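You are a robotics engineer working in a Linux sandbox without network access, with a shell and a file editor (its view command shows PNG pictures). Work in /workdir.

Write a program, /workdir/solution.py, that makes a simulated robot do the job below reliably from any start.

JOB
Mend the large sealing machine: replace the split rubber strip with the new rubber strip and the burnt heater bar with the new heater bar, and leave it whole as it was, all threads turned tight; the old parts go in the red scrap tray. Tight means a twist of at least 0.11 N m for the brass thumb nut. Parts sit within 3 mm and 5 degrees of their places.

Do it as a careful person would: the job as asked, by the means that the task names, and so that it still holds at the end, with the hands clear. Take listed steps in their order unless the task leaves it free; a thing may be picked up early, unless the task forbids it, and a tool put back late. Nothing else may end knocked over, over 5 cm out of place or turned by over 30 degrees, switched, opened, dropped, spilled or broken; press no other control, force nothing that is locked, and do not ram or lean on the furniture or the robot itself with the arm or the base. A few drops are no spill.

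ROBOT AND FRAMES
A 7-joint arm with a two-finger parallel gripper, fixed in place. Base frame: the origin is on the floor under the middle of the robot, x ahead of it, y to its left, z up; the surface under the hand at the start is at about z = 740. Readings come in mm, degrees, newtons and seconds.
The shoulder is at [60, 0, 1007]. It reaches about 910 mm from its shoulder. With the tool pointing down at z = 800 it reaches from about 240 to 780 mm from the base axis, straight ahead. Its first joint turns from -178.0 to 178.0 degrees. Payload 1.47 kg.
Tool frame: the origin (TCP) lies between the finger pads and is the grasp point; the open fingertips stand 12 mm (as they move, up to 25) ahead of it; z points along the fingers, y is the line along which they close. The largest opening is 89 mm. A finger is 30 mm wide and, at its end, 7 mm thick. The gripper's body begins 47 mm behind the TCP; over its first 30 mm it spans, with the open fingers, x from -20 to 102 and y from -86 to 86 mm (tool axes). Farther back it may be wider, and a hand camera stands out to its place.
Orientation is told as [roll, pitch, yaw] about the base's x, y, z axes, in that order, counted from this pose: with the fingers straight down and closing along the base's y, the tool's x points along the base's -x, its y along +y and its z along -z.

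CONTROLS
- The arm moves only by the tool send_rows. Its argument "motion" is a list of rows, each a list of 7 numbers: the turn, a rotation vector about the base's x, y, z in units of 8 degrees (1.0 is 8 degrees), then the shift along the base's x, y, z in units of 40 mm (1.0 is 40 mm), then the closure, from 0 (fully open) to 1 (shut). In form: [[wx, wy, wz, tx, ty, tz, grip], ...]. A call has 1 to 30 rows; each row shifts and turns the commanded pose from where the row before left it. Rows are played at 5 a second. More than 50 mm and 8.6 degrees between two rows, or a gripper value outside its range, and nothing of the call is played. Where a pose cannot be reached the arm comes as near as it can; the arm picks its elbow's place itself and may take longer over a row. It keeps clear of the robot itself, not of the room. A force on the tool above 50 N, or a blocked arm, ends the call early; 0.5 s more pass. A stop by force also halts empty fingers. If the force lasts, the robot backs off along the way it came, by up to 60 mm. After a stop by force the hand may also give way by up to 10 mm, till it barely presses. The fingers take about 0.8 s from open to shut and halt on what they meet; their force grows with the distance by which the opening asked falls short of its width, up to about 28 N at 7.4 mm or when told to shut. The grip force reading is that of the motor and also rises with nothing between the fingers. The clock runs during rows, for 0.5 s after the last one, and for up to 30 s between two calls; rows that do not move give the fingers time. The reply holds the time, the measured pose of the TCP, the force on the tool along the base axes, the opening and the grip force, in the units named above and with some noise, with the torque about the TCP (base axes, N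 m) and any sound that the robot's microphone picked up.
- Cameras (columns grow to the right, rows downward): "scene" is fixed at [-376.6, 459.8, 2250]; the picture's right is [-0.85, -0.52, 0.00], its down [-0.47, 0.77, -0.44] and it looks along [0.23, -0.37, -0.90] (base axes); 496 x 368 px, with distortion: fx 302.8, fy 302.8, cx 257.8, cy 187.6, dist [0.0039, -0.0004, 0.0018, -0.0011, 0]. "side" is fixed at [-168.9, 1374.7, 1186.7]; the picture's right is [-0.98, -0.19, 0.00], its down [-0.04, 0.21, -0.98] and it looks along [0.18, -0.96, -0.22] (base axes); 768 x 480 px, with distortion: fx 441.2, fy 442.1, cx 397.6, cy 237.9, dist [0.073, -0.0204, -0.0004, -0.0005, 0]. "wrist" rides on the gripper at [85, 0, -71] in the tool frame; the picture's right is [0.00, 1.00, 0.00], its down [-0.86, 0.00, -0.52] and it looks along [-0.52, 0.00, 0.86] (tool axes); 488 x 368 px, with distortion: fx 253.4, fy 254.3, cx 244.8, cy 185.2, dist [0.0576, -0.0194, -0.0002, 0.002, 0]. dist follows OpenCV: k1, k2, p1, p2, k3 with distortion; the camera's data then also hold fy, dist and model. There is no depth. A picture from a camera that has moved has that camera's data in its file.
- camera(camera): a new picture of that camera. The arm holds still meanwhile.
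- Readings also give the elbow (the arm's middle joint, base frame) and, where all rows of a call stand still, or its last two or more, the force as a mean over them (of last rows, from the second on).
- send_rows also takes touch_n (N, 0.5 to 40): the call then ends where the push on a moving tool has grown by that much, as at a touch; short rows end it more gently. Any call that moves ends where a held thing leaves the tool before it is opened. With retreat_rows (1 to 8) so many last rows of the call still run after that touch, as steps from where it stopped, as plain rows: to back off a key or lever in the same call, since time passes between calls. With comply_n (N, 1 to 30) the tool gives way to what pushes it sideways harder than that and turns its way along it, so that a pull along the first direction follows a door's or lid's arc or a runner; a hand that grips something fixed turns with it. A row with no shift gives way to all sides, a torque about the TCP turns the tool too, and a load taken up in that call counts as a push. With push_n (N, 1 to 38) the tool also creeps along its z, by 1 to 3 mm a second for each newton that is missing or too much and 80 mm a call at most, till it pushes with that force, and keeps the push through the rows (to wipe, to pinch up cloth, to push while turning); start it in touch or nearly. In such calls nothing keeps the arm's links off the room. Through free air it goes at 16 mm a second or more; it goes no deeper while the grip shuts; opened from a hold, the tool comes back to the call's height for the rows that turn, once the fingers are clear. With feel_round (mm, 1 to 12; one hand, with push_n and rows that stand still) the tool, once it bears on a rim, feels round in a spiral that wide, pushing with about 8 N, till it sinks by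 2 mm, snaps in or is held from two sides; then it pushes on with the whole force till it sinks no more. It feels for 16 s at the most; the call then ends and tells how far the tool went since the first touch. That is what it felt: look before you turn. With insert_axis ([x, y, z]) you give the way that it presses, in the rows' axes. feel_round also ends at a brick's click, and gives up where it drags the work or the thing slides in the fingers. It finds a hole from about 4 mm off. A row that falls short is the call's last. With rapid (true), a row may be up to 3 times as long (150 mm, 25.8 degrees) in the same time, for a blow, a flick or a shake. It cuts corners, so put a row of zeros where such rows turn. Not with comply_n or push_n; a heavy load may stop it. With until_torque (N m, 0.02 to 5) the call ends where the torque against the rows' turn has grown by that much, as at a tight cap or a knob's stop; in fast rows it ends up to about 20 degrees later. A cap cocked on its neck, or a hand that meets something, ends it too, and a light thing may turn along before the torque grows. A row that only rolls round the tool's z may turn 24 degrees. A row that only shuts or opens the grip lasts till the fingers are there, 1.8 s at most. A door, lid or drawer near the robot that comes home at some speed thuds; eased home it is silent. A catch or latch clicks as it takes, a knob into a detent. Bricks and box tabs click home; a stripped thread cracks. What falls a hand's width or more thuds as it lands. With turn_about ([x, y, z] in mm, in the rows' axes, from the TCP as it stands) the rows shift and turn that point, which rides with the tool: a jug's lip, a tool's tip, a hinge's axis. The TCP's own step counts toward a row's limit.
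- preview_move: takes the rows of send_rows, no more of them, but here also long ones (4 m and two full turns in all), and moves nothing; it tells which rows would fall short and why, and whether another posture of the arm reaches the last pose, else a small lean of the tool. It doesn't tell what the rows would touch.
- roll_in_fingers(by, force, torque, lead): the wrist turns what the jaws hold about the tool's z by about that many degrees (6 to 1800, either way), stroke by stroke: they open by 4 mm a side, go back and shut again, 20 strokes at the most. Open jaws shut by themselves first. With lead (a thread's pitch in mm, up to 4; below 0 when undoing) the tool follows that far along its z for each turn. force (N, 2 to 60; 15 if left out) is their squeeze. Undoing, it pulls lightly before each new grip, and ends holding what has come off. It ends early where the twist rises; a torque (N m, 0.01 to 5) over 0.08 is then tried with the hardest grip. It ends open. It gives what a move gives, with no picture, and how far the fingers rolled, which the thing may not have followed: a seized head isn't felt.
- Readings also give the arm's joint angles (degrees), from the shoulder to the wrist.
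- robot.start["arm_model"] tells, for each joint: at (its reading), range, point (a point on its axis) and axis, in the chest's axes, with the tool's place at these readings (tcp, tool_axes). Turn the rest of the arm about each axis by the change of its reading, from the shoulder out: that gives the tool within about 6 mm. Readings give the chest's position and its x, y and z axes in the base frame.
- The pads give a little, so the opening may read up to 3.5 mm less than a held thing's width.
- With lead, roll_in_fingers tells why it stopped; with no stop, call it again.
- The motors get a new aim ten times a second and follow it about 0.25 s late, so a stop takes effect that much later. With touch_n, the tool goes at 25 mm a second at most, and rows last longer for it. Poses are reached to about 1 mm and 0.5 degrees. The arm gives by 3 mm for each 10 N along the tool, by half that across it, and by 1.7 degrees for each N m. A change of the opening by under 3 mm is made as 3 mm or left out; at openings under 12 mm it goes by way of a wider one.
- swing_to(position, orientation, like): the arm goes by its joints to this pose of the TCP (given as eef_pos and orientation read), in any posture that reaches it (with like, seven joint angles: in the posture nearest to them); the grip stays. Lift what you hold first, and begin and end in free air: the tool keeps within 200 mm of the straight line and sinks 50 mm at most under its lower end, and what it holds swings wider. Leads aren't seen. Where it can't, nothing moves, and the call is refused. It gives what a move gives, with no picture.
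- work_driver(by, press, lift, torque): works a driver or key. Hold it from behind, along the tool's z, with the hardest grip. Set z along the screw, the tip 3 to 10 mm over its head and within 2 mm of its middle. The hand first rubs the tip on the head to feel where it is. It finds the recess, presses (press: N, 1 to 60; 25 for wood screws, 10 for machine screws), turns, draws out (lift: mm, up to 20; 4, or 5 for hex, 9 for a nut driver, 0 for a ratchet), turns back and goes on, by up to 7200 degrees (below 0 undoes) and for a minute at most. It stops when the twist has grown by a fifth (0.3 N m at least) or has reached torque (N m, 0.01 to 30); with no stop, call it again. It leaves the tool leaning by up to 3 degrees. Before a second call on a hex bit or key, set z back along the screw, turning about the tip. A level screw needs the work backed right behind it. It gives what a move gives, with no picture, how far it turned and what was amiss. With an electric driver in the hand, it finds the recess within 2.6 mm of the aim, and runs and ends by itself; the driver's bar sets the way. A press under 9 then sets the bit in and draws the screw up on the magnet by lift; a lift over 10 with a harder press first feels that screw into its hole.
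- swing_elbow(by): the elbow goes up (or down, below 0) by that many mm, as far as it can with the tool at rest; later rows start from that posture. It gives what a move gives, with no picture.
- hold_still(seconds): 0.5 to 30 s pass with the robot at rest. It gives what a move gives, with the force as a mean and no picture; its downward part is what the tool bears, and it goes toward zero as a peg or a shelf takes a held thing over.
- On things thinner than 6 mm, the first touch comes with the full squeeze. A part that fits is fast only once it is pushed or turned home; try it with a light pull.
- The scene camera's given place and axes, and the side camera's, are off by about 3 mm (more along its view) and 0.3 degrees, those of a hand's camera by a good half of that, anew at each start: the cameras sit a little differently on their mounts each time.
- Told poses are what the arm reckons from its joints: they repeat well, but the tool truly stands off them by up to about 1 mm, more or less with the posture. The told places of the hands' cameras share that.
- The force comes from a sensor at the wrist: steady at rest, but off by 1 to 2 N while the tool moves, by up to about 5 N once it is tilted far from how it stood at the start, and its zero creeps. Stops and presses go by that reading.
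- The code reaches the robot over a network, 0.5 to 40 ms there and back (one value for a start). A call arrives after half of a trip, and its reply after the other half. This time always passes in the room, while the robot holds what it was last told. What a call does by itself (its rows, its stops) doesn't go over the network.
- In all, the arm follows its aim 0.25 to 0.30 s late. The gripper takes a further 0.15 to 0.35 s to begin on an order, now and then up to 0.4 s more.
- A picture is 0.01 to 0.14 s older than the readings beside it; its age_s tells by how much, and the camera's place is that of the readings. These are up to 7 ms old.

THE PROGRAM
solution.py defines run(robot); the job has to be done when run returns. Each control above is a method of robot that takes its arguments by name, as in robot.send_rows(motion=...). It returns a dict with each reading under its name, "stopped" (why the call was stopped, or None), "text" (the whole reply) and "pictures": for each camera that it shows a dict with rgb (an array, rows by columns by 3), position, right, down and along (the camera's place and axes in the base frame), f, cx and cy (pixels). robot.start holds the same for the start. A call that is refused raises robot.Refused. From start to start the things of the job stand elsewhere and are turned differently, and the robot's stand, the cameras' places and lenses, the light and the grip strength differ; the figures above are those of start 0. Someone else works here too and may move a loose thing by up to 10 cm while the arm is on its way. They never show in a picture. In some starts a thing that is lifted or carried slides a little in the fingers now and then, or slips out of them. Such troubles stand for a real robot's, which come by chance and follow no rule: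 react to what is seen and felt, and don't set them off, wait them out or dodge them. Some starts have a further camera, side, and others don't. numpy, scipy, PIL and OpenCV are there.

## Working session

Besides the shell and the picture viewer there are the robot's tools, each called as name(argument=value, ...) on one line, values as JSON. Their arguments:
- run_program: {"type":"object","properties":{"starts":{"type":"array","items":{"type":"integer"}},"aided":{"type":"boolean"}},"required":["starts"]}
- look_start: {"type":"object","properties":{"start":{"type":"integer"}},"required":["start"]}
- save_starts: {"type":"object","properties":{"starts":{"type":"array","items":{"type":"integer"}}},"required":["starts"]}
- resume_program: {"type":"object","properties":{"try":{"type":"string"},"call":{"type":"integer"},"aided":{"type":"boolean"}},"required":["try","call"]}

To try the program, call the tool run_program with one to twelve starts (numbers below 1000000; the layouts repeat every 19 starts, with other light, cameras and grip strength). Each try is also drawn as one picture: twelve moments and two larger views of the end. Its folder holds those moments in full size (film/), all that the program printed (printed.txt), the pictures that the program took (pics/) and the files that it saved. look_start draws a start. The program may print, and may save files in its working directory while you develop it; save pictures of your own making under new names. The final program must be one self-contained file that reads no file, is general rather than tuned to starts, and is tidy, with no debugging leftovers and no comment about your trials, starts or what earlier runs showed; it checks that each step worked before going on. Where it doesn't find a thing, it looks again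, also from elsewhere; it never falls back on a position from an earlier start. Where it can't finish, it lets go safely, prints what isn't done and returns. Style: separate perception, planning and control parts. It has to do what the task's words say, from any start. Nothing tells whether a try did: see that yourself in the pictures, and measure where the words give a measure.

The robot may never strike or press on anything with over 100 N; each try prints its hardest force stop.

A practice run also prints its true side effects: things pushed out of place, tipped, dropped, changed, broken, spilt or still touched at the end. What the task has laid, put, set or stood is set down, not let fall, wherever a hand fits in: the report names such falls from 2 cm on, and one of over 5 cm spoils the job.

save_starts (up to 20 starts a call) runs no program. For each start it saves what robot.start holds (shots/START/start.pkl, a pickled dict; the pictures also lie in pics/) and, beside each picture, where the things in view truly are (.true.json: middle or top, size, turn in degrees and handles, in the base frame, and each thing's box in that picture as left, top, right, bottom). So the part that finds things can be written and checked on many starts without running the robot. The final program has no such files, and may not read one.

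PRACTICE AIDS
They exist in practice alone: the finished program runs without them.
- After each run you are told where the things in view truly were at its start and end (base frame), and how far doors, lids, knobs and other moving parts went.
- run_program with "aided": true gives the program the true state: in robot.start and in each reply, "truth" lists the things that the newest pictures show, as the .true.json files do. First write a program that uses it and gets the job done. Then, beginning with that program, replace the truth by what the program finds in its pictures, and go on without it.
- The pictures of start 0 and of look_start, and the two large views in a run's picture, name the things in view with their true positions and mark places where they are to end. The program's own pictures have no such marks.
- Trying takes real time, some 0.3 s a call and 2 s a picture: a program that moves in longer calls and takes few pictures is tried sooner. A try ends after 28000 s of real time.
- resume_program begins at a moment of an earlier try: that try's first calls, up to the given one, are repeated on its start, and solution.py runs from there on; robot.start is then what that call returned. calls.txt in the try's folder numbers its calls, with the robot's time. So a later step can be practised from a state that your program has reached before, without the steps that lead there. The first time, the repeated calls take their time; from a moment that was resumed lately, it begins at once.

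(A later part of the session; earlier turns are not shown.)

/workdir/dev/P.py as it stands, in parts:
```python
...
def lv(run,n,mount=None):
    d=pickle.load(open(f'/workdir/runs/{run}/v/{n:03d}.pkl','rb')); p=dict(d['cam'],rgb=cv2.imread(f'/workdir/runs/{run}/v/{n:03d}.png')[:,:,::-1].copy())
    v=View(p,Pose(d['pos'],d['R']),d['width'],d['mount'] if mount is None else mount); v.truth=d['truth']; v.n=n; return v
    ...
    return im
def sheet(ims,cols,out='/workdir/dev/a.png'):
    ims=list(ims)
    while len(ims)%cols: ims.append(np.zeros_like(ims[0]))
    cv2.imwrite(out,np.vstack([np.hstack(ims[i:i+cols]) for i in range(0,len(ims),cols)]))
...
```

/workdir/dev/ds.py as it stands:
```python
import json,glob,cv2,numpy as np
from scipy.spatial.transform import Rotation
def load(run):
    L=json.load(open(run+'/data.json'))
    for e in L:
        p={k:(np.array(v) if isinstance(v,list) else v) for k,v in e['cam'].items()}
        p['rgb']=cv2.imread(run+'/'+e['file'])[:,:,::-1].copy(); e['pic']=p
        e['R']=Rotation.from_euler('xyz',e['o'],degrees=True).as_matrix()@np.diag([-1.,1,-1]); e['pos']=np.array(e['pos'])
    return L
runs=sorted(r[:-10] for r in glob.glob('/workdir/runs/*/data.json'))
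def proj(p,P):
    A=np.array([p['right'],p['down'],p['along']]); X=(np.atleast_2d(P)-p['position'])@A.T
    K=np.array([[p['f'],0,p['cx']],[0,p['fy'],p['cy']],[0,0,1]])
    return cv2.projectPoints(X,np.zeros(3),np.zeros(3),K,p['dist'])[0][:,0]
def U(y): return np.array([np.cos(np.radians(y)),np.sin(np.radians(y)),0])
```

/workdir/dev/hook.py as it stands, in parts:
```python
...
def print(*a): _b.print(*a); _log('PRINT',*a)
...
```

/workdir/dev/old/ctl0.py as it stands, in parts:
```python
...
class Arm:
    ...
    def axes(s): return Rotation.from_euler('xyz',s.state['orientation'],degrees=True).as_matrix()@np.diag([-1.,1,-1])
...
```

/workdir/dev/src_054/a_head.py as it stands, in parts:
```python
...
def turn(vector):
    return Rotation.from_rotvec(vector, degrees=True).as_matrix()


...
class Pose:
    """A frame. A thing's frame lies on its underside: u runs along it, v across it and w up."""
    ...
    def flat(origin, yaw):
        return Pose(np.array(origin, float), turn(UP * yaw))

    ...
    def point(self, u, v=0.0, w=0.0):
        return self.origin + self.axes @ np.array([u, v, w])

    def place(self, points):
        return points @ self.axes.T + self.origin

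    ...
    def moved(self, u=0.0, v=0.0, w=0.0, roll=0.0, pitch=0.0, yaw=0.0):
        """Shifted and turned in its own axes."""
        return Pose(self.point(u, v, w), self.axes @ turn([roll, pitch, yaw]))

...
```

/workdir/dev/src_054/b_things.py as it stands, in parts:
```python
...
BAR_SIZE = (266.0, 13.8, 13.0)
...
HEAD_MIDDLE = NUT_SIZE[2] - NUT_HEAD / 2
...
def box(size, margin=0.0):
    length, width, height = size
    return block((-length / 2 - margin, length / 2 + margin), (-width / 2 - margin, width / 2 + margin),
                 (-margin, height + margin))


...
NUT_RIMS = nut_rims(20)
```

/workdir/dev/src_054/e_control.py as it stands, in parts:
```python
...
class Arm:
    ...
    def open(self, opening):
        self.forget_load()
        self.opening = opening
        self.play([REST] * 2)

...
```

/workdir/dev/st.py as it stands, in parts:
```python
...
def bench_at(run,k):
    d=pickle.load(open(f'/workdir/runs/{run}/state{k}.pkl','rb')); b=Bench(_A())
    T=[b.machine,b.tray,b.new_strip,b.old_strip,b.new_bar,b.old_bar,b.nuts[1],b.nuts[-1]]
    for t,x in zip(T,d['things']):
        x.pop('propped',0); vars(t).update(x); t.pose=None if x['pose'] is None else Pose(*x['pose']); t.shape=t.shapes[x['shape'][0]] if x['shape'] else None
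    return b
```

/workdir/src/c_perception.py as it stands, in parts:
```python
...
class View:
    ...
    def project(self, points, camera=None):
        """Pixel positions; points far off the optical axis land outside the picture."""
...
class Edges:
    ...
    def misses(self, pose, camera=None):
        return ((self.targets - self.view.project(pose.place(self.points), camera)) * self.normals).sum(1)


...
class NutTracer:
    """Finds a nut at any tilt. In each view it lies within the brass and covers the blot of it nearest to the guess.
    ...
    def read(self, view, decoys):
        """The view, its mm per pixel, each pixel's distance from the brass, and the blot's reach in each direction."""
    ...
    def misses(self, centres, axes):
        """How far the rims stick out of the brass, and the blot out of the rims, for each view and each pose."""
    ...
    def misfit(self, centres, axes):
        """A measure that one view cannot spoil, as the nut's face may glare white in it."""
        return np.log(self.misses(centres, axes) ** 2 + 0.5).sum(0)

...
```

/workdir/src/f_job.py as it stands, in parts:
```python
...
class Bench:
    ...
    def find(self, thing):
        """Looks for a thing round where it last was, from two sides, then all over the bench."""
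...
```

```bash
cd /workdir; L=runs/058_start118/log.txt; sed -n '103,214p' $L | grep -v "2r d\[0.0 0.0 0.0\]\|> carry" | sed 's/  */ /g; s/stopped in row/ST/; s/: the force on the tool chang[e]*//; s/T -*[0-9.]* -*[0-9.]* -*[0-9.]* //; s/q3 -*[0-9]* //' | grep -v "^ *\. #[0-9]* [24]r d.*TRUE" | cut -c1-165; echo ....; sed -n '615,645p' $L | sed 's/  */ /g; s/stopped in row/ST/; s/: the force on the tool chang[e]*//; s/q3 -*[0-9]* //' | cut -c1-150
```

```text
 > look_at_stud 1
 . #388 27r d[-147.9 30.9 12.9] t721 p 399.6 166.4 829.8 o 0.0 0.0 177.4 F 0.4 0.0 -0.1 w 59.9 q7 30 
 view 14
 > machine_here
 fit v14 n1 foot0 1.00 1.00 m0.08 z740.3 
 < machine_here local -0.29 -0.21 -0.00 -0.07
 > pick_nut thumb nut -2.7872794393333606
 . #392 24r d[158.7 -8.6 1.5] t728 p 557.8 157.7 831.3 o 0.1 -0.1 -92.6 F 0.0 -0.2 0.0 w 26.8 q7 -80 
 view 15
 > follow
 fit v15 n1 foot0 1.00 1.00 m0.35 z764.9 
 fit v15 n1 foot0 1.00 1.00 m0.35 z764.9 
 < follow 0.5 thumb nut 558.2 158.3 764.9 y-0.1 p-0.0 foot 0 TRUE 558 157 773 y51 t0 764 783
 . #395 2r d[0.5 0.1 -0.1] t731 p 558.9 158.1 831.0 o 0.1 -0.1 -92.6 F 0.0 -0.2 0.0 w 26.8 q7 -80 
 view 16
 > follow
 fit v16 n1 foot0 1.00 1.00 m0.22 z764.9 
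 fit v16 n2 foot0 1.00 1.00 m0.53 z764.9 
 < follow 0.6 thumb nut 558.3 158.0 764.9 y0.3 p-0.0 foot 0 TRUE 558 157 773 y51 t0 764 783
 . #399 2r d[-0.6 -0.1 -17.9] t734 p 557.6 157.6 813.7 o -0.1 0.0 -92.9 F 0.1 -0.1 -0.2 w 26.8 q7 -81 
 . #400 2r d[0.0 0.0 -2.5] touch t734 p 557.9 157.8 810.4 o -0.1 0.1 -92.9 F -0.1 -0.2 0.0 w 26.8 q7 -81 
 . #401 8r d[0.0 0.0 -9.2] touch t737 p 558.5 158.4 801.7 o -0.1 0.1 -92.9 F -0.1 0.1 0.0 w 26.8 q7 -82 
 . #404 17r d[0.0 -0.5 -1.0] t743 p 558.6 158.3 801.3 o 0.1 0.1 -2.8 F -0.4 0.5 2.3 w 26.8 q7 -165 
 . #406 9r d[0.0 0.0 15.5] touch t747 p 558.3 157.5 815.3 o 0.1 0.1 -2.8 F 0.0 0.1 -0.5 w 20.9 q7 -165 TRUE 555 157 788 y58 t0 778 797
 . #407 22r d[-159.8 9.7 1.4] t752 p 398.4 168.4 817.4 o 0.1 0.1 -2.8 F 0.2 0.0 -0.4 w 20.9 q7 -151 TRUE 395 168 790 y58 t0 781 800
 . #415 22r d[0.0 0.0 -12.0] touch t763 p 398.8 167.6 812.5 o 0.2 0.1 -2.8 F 0.1 -0.2 0.3 w 20.9 q7 -151 ST 6 TRUE 395 167 786 y58 t0 776 795
 . #421 22r d[0.0 0.0 -12.1] touch t770 p 398.2 167.3 812.5 o -0.2 -0.2 -2.8 F -0.1 0.2 0.0 w 20.9 q7 -150 ST 5 TRUE 395 166 785 y58 t1 776 795
 . #431 22r d[0.0 0.0 -12.2] touch t783 p 398.8 166.4 812.4 o 0.2 0.1 -2.8 F -0.1 0.0 0.3 w 20.9 q7 -151 ST 7 TRUE 395 166 786 y58 t0 776 795
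 . #442 21r d[0.0 0.0 -11.9] touch t798 p 398.8 167.3 812.5 o -0.3 -0.1 -2.5 F -0.1 0.0 0.1 w 20.9 q7 -150 ST 6 TRUE 395 166 785 y58 t1 776 795
 . #446 21r d[0.0 0.0 -11.7] touch t803 p 397.8 166.9 812.3 o -0.2 -0.2 -3.0 F -0.2 0.1 0.3 w 20.9 q7 -150 ST 7 TRUE 394 166 785 y58 t1 776 795
 . #451 21r d[0.0 0.0 -11.7] touch t810 p 399.2 166.0 812.3 o 0.2 0.1 -2.9 F -0.2 0.2 0.2 w 20.9 q7 -151 ST 5 TRUE 396 166 785 y58 t0 776 795
 . #456 21r d[0.0 0.0 -11.7] touch t816 p 398.4 167.9 812.2 o 0.2 0.1 -2.5 F 0.3 0.3 0.3 w 20.9 q7 -151 ST 5 TRUE 395 167 785 y58 t0 776 795
 . #462 21r d[0.0 0.0 -11.9] touch t823 p 398.6 166.9 812.4 o -0.3 -0.1 -3.0 F -0.3 -0.1 0.7 w 20.9 q7 -150 ST 7 TRUE 395 166 785 y58 t1 776 795
 . #469 21r d[0.0 0.0 -11.8] touch t833 p 399.6 167.3 812.2 o -0.3 -0.1 -3.0 F -0.2 0.1 0.5 w 20.9 q7 -150 ST 6 TRUE 396 167 785 y58 t1 776 795
 . #475 21r d[0.0 0.0 -11.6] touch t840 p 397.9 167.3 812.1 o 0.1 0.2 -3.0 F -0.2 0.3 0.4 w 20.9 q7 -151 ST 6 TRUE 394 167 785 y58 t0 776 795
PRINT Trouble: the nut did not go over its stud.
....
 > unscrew_nut 1
 . #766 2r d[0.0 0.0 0.0] t1380 p 390.6 142.6 817.2 o -0.2 -0.1 71.0 F 0.6 -0.4 0.4 T 0.06 0.10 0.02 w 28.8 q7 120 
 > look_at_stud 1
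 . #767 23r d[8.5 24.1 12.9] t1385 p 398.5 167.1 830.3 o 0.1 0.0 177.6 F 0.6 -0.3 0.3 T 0.06 0.10 0.02 w 28.8 q7 22 
 . #768 2r d[0.0 0.0 0.0] t1386 p 398.4 167.1 830.2 o 0.2 0.0 177.6 F 0.7 -0.3 0.4 T 0.05 0.11 0.02 w 28.8 q7 22 
 view 50
 > machine_here
 fit v50 n1 foot0 1.00 1.00 m0.14 z740.3 
 < machine_here local 0.74 -0.59 -0.00 -0.16
 . #770 2r d[0.0 0.0 0.0] t1387 p 398.4 167.1 830.2 o 0.2 0.0 177.6 F 0.7 -0.3 0.4 T 0.05 0.12 0.02 w 28.8 q7 22 
 . #771 23r d[-0.3 -1.0 -15.8] t1392 p 398.6 165.9 814.8 o 0.0 0.0 66.0 F 0.4 -0.2 0.3 T 0.02 0.07 0.03 w 28.8 q7 135 
 . #772 2r d[0.0 0.0 -2.4] touch t1393 p 398.7 166.0 811.8 o 0.0 0.0 66.0 F 0.8 -0.4 0.4 T 0.06 0.11 0.02 w 28.8 q7 136 
 . #773 8r d[0.0 0.0 -9.4] touch t1395 p 398.7 165.9 803.0 o 0.0 0.0 66.0 F 0.7 -0.2 0.3 T 0.04 0.11 0.01 w 28.8 q7 142 
 . #774 2r d[-0.6 0.2 -0.6] t1396 p 398.7 165.9 803.0 o 0.0 0.0 66.0 F 0.9 0.1 0.5 T 0.00 0.12 0.01 w 28.8 q7 142 
 . #775 2r d[0.0 0.0 0.0] t1398 p 397.7 165.6 802.7 o 0.0 0.0 66.4 F 0.6 -0.2 0.6 T 0.04 0.09 -0.01 w 20.9 q7 141 
 . #776 14r d[0.0 0.0 0.6] t1401 p 398.6 165.5 802.2 o 0.0 0.1 -2.9 F 0.2 0.1 0.5 T 0.01 0.08 -0.13 w 20.9 q7 -107 
 . #777 6r d[0.0 0.0 5.0] touch t1402 p 398.6 165.5 802.2 o 0.0 0.1 -2.9 F 0.3 0.0 0.3 T 0.04 0.08 -0.06 w 20.9 q7 -108 ST 3 
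 . #778 2r d[0.0 0.0 0.0] t1404 p 398.6 165.5 802.2 o 0.0 0.1 -2.9 F 0.6 -0.2 0.4 T 0.02 0.10 0.01 w 28.8 q7 -108 
 . #779 14r d[0.0 0.0 0.0] t1407 p 398.2 166.0 802.3 o 0.0 -0.2 66.1 F 0.5 -0.2 0.6 T 0.03 0.08 0.00 w 28.8 q7 141 
 . #780 2r d[0.0 0.0 0.0] t1408 p 398.1 166.0 802.3 o 0.0 -0.2 66.1 F 0.3 0.0 0.6 T 0.04 0.10 -0.03 w 20.9 q7 141 
 . #781 14r d[0.0 0.0 0.6] t1412 p 398.5 165.5 802.2 o 0.1 0.3 -2.8 F 0.0 0.0 0.7 T 0.06 0.08 -0.10 w 20.9 q7 -110 
 . #782 6r d[0.0 0.0 5.0] touch t1413 p 398.5 165.5 802.2 o 0.1 0.3 -2.8 F 0.5 0.0 0.5 T 0.06 0.08 -0.04 w 20.9 q7 -110 ST 3 
 . #783 2r d[0.0 0.0 0.0] t1414 p 398.6 165.5 802.2 o 0.1 0.3 -2.8 F 0.5 -0.3 0.6 T 0.04 0.09 0.01 w 28.8 q7 -110 
 . #784 14r d[0.0 0.0 0.0] t1418 p 397.6 165.6 802.5 o 0.1 -0.1 66.1 F 0.7 -0.3 0.3 T 0.05 0.12 0.01 w 28.8 q7 141 
 . #785 2r d[0.5 0.5 -0.1] t1418 p 398.9 166.5 802.4 o 0.1 -0.1 66.3 F 0.8 -0.3 0.3 T 0.05 0.12 0.02 w 28.8 q7 141 
 . #786 2r d[0.0 0.0 0.0] t1420 p 398.5 166.8 802.4 o 0.1 0.1 66.2 F -0.9 0.2 1.0 T 0.03 0.20 -0.01 w 20.9 q7 142 
 . #787 14r d[0.0 0.0 0.6] t1423 p 399.1 166.0 802.0 o -0.3 0.2 -3.2 F 1.1 -2.7 0.2 T -0.04 0.10 -0.09 w 20.9 q7 -109 
 . #788 6r d[0.0 0.0 5.0] touch t1424 p 399.1 166.0 802.0 o -0.2 0.2 -3.1 F 0.8 -1.1 0.4 T -0.03 0.07 -0.04 w 20.9 q7 -109 ST 3 
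 . #789 2r d[0.0 0.0 0.0] t1425 p 398.7 167.0 802.0 o -0.2 0.2 -2.6 F 0.8 -0.3 0.5 T 0.04 0.13 0.01 w 28.8 q7 -110 
 . #790 14r d[0.0 0.0 0.0] t1429 p 398.1 166.4 802.0 o -0.2 0.0 66.1 F 0.6 -0.1 0.3 T 0.02 0.10 0.02 w 28.8 q7 142 
 . #791 2r d[0.0 0.0 0.0] t1430 p 398.2 166.4 802.0 o -0.2 0.0 66.0 F 0.8 -0.3 0.3 T 0.06 0.10 -0.02 w 20.9 q7 142 
```

```bash
cd /workdir; sed -n '889,911p' runs/058_start118/log.txt | grep view; cat dev/st.py; ls dev/n[1-7].py; head -30 dev/n7.py
```

```text
     view 60
     view 61
     view 62
     view 63
     view 64
exec(open('/workdir/dev/P.py').read())
class _A: load=None
def bench_at(run,k):
    d=pickle.load(open(f'/workdir/runs/{run}/state{k}.pkl','rb')); b=Bench(_A())
    T=[b.machine,b.tray,b.new_strip,b.old_strip,b.new_bar,b.old_bar,b.nuts[1],b.nuts[-1]]
    for t,x in zip(T,d['things']):
        x.pop('propped',0); vars(t).update(x); t.pose=None if x['pose'] is None else Pose(*x['pose']); t.shape=t.shapes[x['shape'][0]] if x['shape'] else None
    return b
dev/n1.py
dev/n2.py
dev/n3.py
dev/n4.py
dev/n5.py
dev/n6.py
dev/n7.py
exec(open('/workdir/dev/st.py').read())
b=bench_at('036_start118',9)
for a in (15,28,41,58,78,91):
    V=[lv('048_start118',n) for n in range(a,a+4)]
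    f=fit(MACHINE,V,b.machine.pose,(3,3,3,0,0,.5),reach=6.); print(a,V[0].mount,f.pose.within(b.machine.pose).origin,f.along,f.across, V[0].told.within(V[0].tool).origin)
```

```bash
cd /workdir; L=runs/058_start118/log.txt; f(){ sed -n "$1p" $L | grep "14r d\[0.0 0.0 0.6\]\|d\[0.0 0.0 5.0\]" | sed 's/  */ /g; s/stopped in row/ST/; s/: the force on the tool chang[e]*//; s/q3 -*[0-9]* //; s/ o [-0-9. ]* F/ F/; s/t[0-9]* p//; s/ w 20.9//; s/d\[[-0-9. ]*\]//; s/q7 -*[0-9]*//;s/touch//' | paste - - | cut -c1-190; echo; }; f 303,325; f 352,415; f 481,520; f 567,588; f 615,741 | tail -7; f 765,847; echo normal; L=runs/036_start118/log.txt; f 217,283
```

```text
 . #549 14r   398.2 167.2 802.9 F 0.0 0.1 0.8 T -0.01 0.04 0.01  	 . #550 6r    398.3 167.2 807.1 F 0.3 0.2 0.1 T -0.02 0.05 0.01  

 . #583 14r   398.3 166.9 802.6 F 1.4 3.3 0.2 T 0.05 0.06 -0.14  	 . #584 6r    398.3 166.9 802.6 F 1.4 0.4 0.4 T 0.02 0.07 0.00  ST 4 
 . #588 14r   398.1 166.7 802.9 F 1.8 3.3 0.2 T 0.06 0.10 -0.15  	 . #589 6r    398.1 166.7 802.9 F 1.4 0.6 0.4 T 0.02 0.10 0.00  ST 4 
 . #594 14r   399.0 167.1 802.2 F 2.4 0.1 0.1 T -0.05 0.05 -0.09  	 . #595 6r    399.0 167.1 802.2 F 1.2 0.3 0.3 T -0.04 0.06 -0.07  ST 2 
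 . #599 14r   398.5 166.9 802.6 F 0.9 0.3 0.3 T -0.03 0.09 -0.12  	 . #600 6r    398.5 166.9 802.7 F 0.7 0.2 0.1 T -0.01 0.08 -0.08  ST 3 
 . #604 14r   398.2 166.9 802.7 F 0.5 0.3 0.3 T 0.00 0.11 -0.12  	 . #605 6r    398.1 166.9 802.7 F 0.7 0.3 0.3 T -0.01 0.08 -0.09  ST 3 
 . #609 14r   398.7 166.9 803.0 F 0.6 0.1 0.1 T 0.00 0.06 -0.11  	 . #610 6r    398.7 166.9 803.0 F 0.6 0.2 0.1 T -0.02 0.07 -0.05  ST 3 
 . #615 14r   399.1 166.9 802.9 F 2.7 1.7 0.1 T 0.02 0.02 -0.04  	 . #616 6r    398.8 166.7 802.9 F 0.6 0.1 0.2 T 0.01 0.09 0.01  ST 3 
 . #621 14r   397.7 167.0 801.9 F -0.8 3.1 0.2 T 0.09 0.12 0.01  	 . #622 6r    397.7 166.6 806.9 F 0.6 0.9 -0.4 T 0.02 0.09 0.01  

 . #680 14r   398.7 166.7 802.5 F 0.6 1.4 2.6 T 0.07 0.01 -0.10  	 . #681 6r    398.7 166.7 802.5 F 0.8 0.6 0.6 T 0.08 0.05 -0.02  ST 3 
 . #686 14r   398.2 166.7 802.0 F 1.1 -0.8 0.2 T 0.05 0.06 -0.10  	 . #687 6r    398.2 166.7 802.0 F 0.6 -0.5 0.2 T 0.06 0.06 -0.05  ST 2 
 . #692 14r   398.9 166.8 802.0 F 2.5 3.0 0.3 T 0.09 -0.01 -0.12  	 . #693 6r    398.7 166.7 802.0 F 0.4 -0.2 0.3 T 0.01 0.06 0.02  ST 2 
 . #697 14r   397.8 166.6 802.4 F -2.6 2.1 1.6 T 0.04 0.13 0.01  	 . #698 6r    398.3 166.7 806.3 F -1.7 0.2 -0.5 T 0.02 0.12 0.01  

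 . #742 14r   398.6 166.6 803.2 F 0.2 -0.3 3.0 T 0.01 0.09 0.03  	 . #743 6r    397.9 166.6 807.4 F 0.4 -0.3 -0.2 T 0.04 0.06 0.02  

 . #854 14r   398.4 166.5 802.4 F 0.9 2.5 0.4 T 0.09 0.16 -0.14  	 . #855 6r    398.4 166.5 802.5 F 1.1 0.3 0.3 T 0.05 0.14 0.01  ST 3 
 . #860 14r   398.1 166.7 802.3 F 1.6 1.9 0.4 T 0.08 0.09 -0.14  	 . #861 6r    398.1 166.7 802.3 F 1.1 0.6 0.5 T 0.06 0.11 -0.02  ST 3 
 . #866 14r   397.3 166.9 801.9 F -0.1 2.2 0.6 T 0.11 0.16 -0.07  	 . #867 6r    397.3 166.8 801.9 F 0.1 2.4 0.4 T 0.13 0.15 -0.07  ST 3 
 . #872 14r   398.6 166.9 802.0 F 2.5 1.6 0.5 T 0.09 0.12 -0.14  	 . #873 6r    398.6 166.9 802.0 F 1.3 0.3 0.4 T 0.09 0.10 -0.05  ST 2 
 . #878 14r   398.2 167.0 802.2 F 0.5 0.2 0.4 T 0.00 0.11 -0.20  	 . #879 6r    398.2 167.0 802.2 F 0.4 0.0 0.2 T 0.01 0.10 -0.12  ST 2 
 . #884 14r   397.8 166.8 802.3 F 2.0 3.4 0.4 T 0.04 0.07 -0.16  	 . #885 6r    397.8 166.8 802.3 F 0.8 0.3 0.2 T 0.06 0.10 -0.04  ST 4 

 . #914 14r   398.1 166.8 803.0 F 1.4 2.3 0.3 T 0.10 0.08 -0.17  	 . #915 6r    398.1 166.9 803.0 F 0.8 0.2 0.6 T 0.10 0.06 -0.02  ST 3 
 . #920 14r   396.9 166.8 802.9 F -0.5 2.1 1.1 T 0.12 0.09 -0.13  	 . #921 6r    396.9 166.8 802.9 F 0.7 0.2 0.6 T 0.09 0.11 -0.02  ST 3 
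 . #926 14r   397.9 166.8 802.8 F 1.7 3.3 0.3 T 0.08 0.07 -0.16  	 . #927 6r    397.9 166.8 802.8 F 1.1 0.0 0.4 T 0.07 0.08 0.01  ST 4 
 . #931 14r   398.2 166.7 803.0 F 2.8 1.5 0.6 T 0.07 0.07 -0.13  	 . #932 6r    398.3 166.7 803.0 F 1.5 0.3 0.8 T 0.07 0.11 -0.02  ST 3 
 . #937 14r   397.8 167.1 802.2 F 1.1 1.3 2.7 T 0.07 0.10 -0.12  	 . #938 6r    397.8 167.1 802.2 F 1.2 0.5 0.5 T 0.07 0.09 -0.03  ST 3 
 . #943 14r   398.2 166.9 803.1 F 0.2 3.0 2.3 T 0.10 0.10 -0.17  	 . #944 6r    398.2 166.9 803.2 F 0.9 0.5 0.6 T 0.07 0.06 -0.02  ST 2 
 . #949 14r   397.5 166.8 802.3 F -0.2 -0.3 0.7 T 0.02 0.09 -0.10  	 . #950 6r    397.5 166.8 802.3 F 0.5 0.0 0.5 T -0.01 0.10 -0.05  ST 3 
 . #954 14r   397.4 167.1 802.8 F 0.8 1.7 0.3 T 0.03 0.05 -0.13  	 . #955 6r    397.4 167.2 802.8 F 0.6 0.7 0.5 T 0.00 0.07 -0.06  ST 3 
 . #960 14r   397.9 166.8 802.6 F 1.8 3.4 0.3 T 0.08 0.02 -0.17  	 . #961 6r    397.6 166.6 802.7 F 1.4 1.0 0.5 T 0.04 0.05 0.02  ST 3 
 . #966 14r   397.2 166.6 802.1 F -0.8 2.9 0.6 T 0.08 0.13 0.01  	 . #967 6r    397.2 166.3 804.6 F 0.1 0.7 0.2 T 0.04 0.08 0.02  ST 5 
 . #972 14r   397.1 166.6 802.6 F -0.6 2.8 0.6 T 0.05 0.11 0.02  	 . #973 6r    397.2 166.5 806.9 F 0.3 0.2 -0.1 T -0.01 0.06 0.01  

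normal
 . #136 14r   399.1 166.8 803.5 F -0.3 2.0 3.6 T -0.02 0.06 0.01  	 . #137 6r    399.1 166.8 803.5 F 1.6 1.1 0.2 T -0.05 0.05 0.03  ST 3 
 . #142 14r   398.4 166.9 802.8 F -4.2 1.9 3.9 T -0.02 0.10 0.00  	 . #143 6r    398.4 166.9 802.8 F -1.4 2.7 0.0 T -0.05 0.07 -0.01  ST 3 
 . #148 14r   399.1 167.0 802.5 F 0.7 0.4 0.2 T -0.02 0.07 0.01  	 . #149 6r    399.1 167.0 802.5 F 0.8 0.3 -0.1 T -0.02 0.08 0.00  ST 3 
 . #154 14r   399.6 166.8 802.3 F -0.8 2.9 0.2 T -0.02 0.10 -0.01  	 . #155 6r    399.6 166.8 802.3 F 0.3 0.9 0.1 T -0.03 0.06 -0.01  ST 3 
 . #160 14r   398.1 166.8 802.3 F -1.2 2.2 0.3 T 0.01 0.06 0.02  	 . #161 6r    398.1 166.8 802.3 F 0.1 0.7 0.0 T 0.00 0.08 0.03  ST 3 
 . #165 14r   398.6 166.9 802.7 F -0.9 2.4 2.8 T -0.05 0.11 -0.02  	 . #166 6r    398.6 167.0 802.7 F 0.9 1.1 0.0 T -0.06 0.10 0.02  ST 3 
 . #171 14r   398.7 167.0 802.6 F -0.4 2.6 0.4 T -0.04 0.08 0.02  	 . #172 6r    398.7 167.0 802.6 F -0.1 3.2 0.1 T -0.05 0.10 0.02  ST 3 
 . #176 14r   398.8 166.6 803.2 F -0.1 2.9 0.0 T 0.03 0.12 0.00  	 . #177 6r    398.7 166.3 807.2 F 1.0 1.2 -1.0 T -0.01 0.08 0.00  
```

```bash
cd /workdir; cat dev/P.py; cat > dev/n9.py <<'E'
exec(open('/workdir/dev/st.py').read())
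b=bench_at('036_start118',9)
V=[lv('058_start118',n) for n in range(61,65)]
guess=Pose.flat((436.5,161.5,764),0)
T=NutTracer(V,guess,[b.new_bar.pose.place(box(BAR_SIZE,1))])
rng=np.random.default_rng(0)
p=T.find(rng); print(p.point(0,0,9),p.tilt)
ims=[]
c=np.array([[436.5+x,161.5+y,z] for x in np.arange(-2,2.1,.25) for y in np.arange(-2,2.1,.25) for z in np.arange(767,775,.5)])
for nm,ax in (('down',turn([180,0,0])),('up',np.eye(3))):
    m=T.misfit(c,np.repeat(ax[None],len(c),0)); i=m.argmin(); print(nm,c[i],m[i],T.misses(c[i:i+1],ax[None])[:,0])
    if nm=='down': best=Pose(c[i],ax).moved(w=-HEAD_MIDDLE)
h=p.point(0,0,HEAD_MIDDLE); print('found',T.misfit(h[None],p.axes[None]),T.misses(h[None],p.axes[None])[:,0])
for v in V:
    x,y=v.project(T.centre).round().astype(int); S=5
    im=cv2.resize(v.picture['rgb'][y-30:y+30,x-30:x+30,::-1],None,fx=S,fy=S,interpolation=cv2.INTER_CUBIC).copy()
    m=cv2.resize(np.uint8(v.tones['yellow']>0.27)[y-30:y+30,x-30:x+30]*120,None,fx=S,fy=S,interpolation=0); m=np.dstack([m]*3)
    for q,col in ((p,(0,0,255)),(best,(0,255,0))):
        for a in (v.project(q.place(NUT_RIMS))-(x-30,y-30)+.5)*S: cv2.circle(m,tuple(a.round().astype(int)),2,col,-1)
    ims.append(np.vstack([im,m]))
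cv2.imwrite('dev/a.png',np.hstack(ims))
E
python dev/n9.py
```

```text
import sys,glob,pickle; sys.path.insert(0,'/workdir/dev')
exec(''.join(open(f).read() for f in sorted(glob.glob('/workdir/src/[a-f]_*.py'))))
from ds import load,runs
def mk(e,mount): return View(e['pic'],Pose(e['pos'],e['R']),e['width'],mount)
def lv(run,n,mount=None):
    d=pickle.load(open(f'/workdir/runs/{run}/v/{n:03d}.pkl','rb')); p=dict(d['cam'],rgb=cv2.imread(f'/workdir/runs/{run}/v/{n:03d}.png')[:,:,::-1].copy())
    v=View(p,Pose(d['pos'],d['R']),d['width'],d['mount'] if mount is None else mount); v.truth=d['truth']; v.n=n; return v
def draw(v,F=(),sc=2):
    im=(255*(v.rgb[:,:,::-1]/255)**.7).astype(np.uint8).copy(); im[v.clear==0]=im[v.clear==0]//2+np.uint8([60,0,0])
    im=cv2.resize(im,None,fx=sc,fy=sc,interpolation=cv2.INTER_CUBIC)
    for f in (F if isinstance(F,(list,tuple)) else [F]):
        for o in f.shape.outlines:
            e=find_edges(v,o,f.pose,2.0)
            if not e: continue
            q=v.project(f.pose.place(e.points)); m=e.misses(f.pose)
            for p,ok,d in zip(q,e.found,m): cv2.circle(im,tuple(int(x) for x in((p+.5)*sc-.5).round()),1 if sc>2 else 0,(0,255,0) if ok and abs(d)<.5 else (0,255,255) if ok and abs(d)<1 else (0,0,255),-1)
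    return im
def sheet(ims,cols,out='/workdir/dev/a.png'):
    ims=list(ims)
    while len(ims)%cols: ims.append(np.zeros_like(ims[0]))
    cv2.imwrite(out,np.vstack([np.hstack(ims[i:i+cols]) for i in range(0,len(ims),cols)]))
np.set_printoptions(precision=2,suppress=True,linewidth=200)
[437.07 161.92 769.39] 18.74667043662139
down [436.5  162.25 770.5 ] 2.5848238751794397 [1.02 1.17 1.58 1.02]
up [436.5 162.  772.5] 2.053966188111498 [1.   1.19 1.23 0.92]
found [1.69] [0.9  1.16 1.19 0.81]
```

View /workdir/dev/a.png

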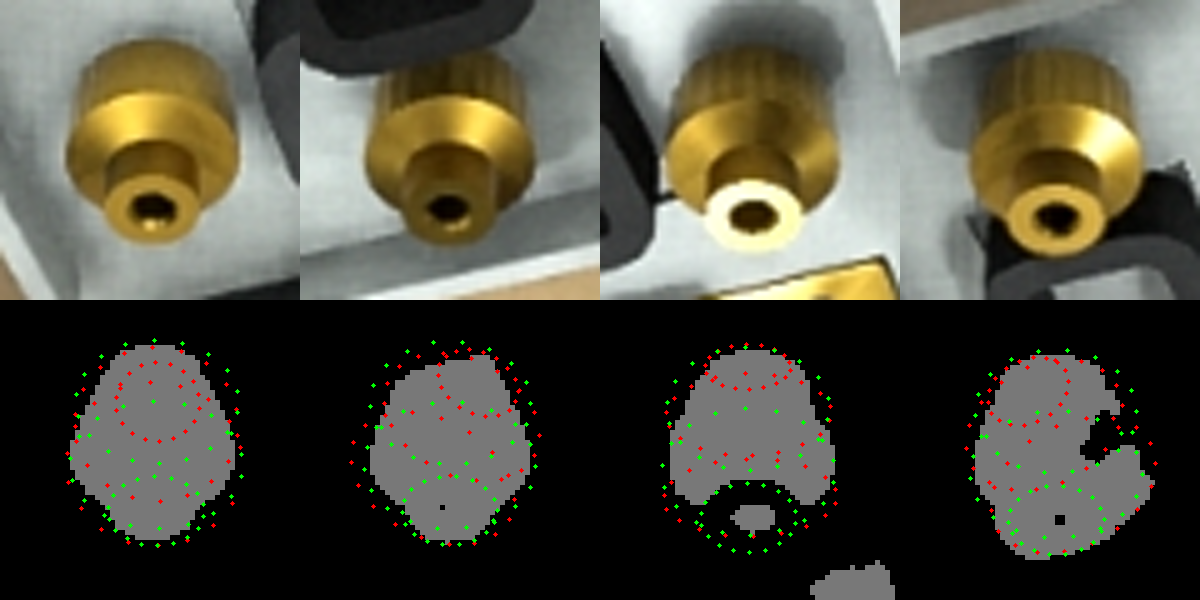

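```bash
cd /workdir; ls; ls dev | head -80; wc -l src/*; md5sum solution.py dev/solution_055.py
```

```text
__pycache__
build.sh
dev
pics
runs
shots
solution.py
src
start0
P.py
__pycache__
a.png
auto.py
b.png
cal.pkl
cases.py
col.py
collect.py
crop.py
drop.py
ds.py
e1.py
ed.py
exp.py
exp_h.py
exp_t.py
hook.py
lib0.py
loc.py
loc2.py
m_scene.png
m_side.png
m_wrist.png
mont.py
n1.py
n2.py
n3.py
n4.py
n5.py
n6.py
n7.py
n8.py
n9.py
nl.sh
nutexp.py
old
showloc.py
slipexp.py
solution_046.py
solution_055.py
src_021
src_031
src_034
src_044
src_053
src_054
st.py
t1.py
t2.py
t3.py
t4.py
t5.py
t6.py
t7.py
t8.py
tile.py
tr.py
tw.py
  112 src/a_head.py
  173 src/b_things.py
  502 src/c_perception.py
  304 src/d_planning.py
  145 src/e_control.py
  817 src/f_job.py
 2053 total
eee23bfac85eefffbacae033facc858b  solution.py
2213e98ba08977a42b7ec61de66a84fa  dev/solution_055.py
```

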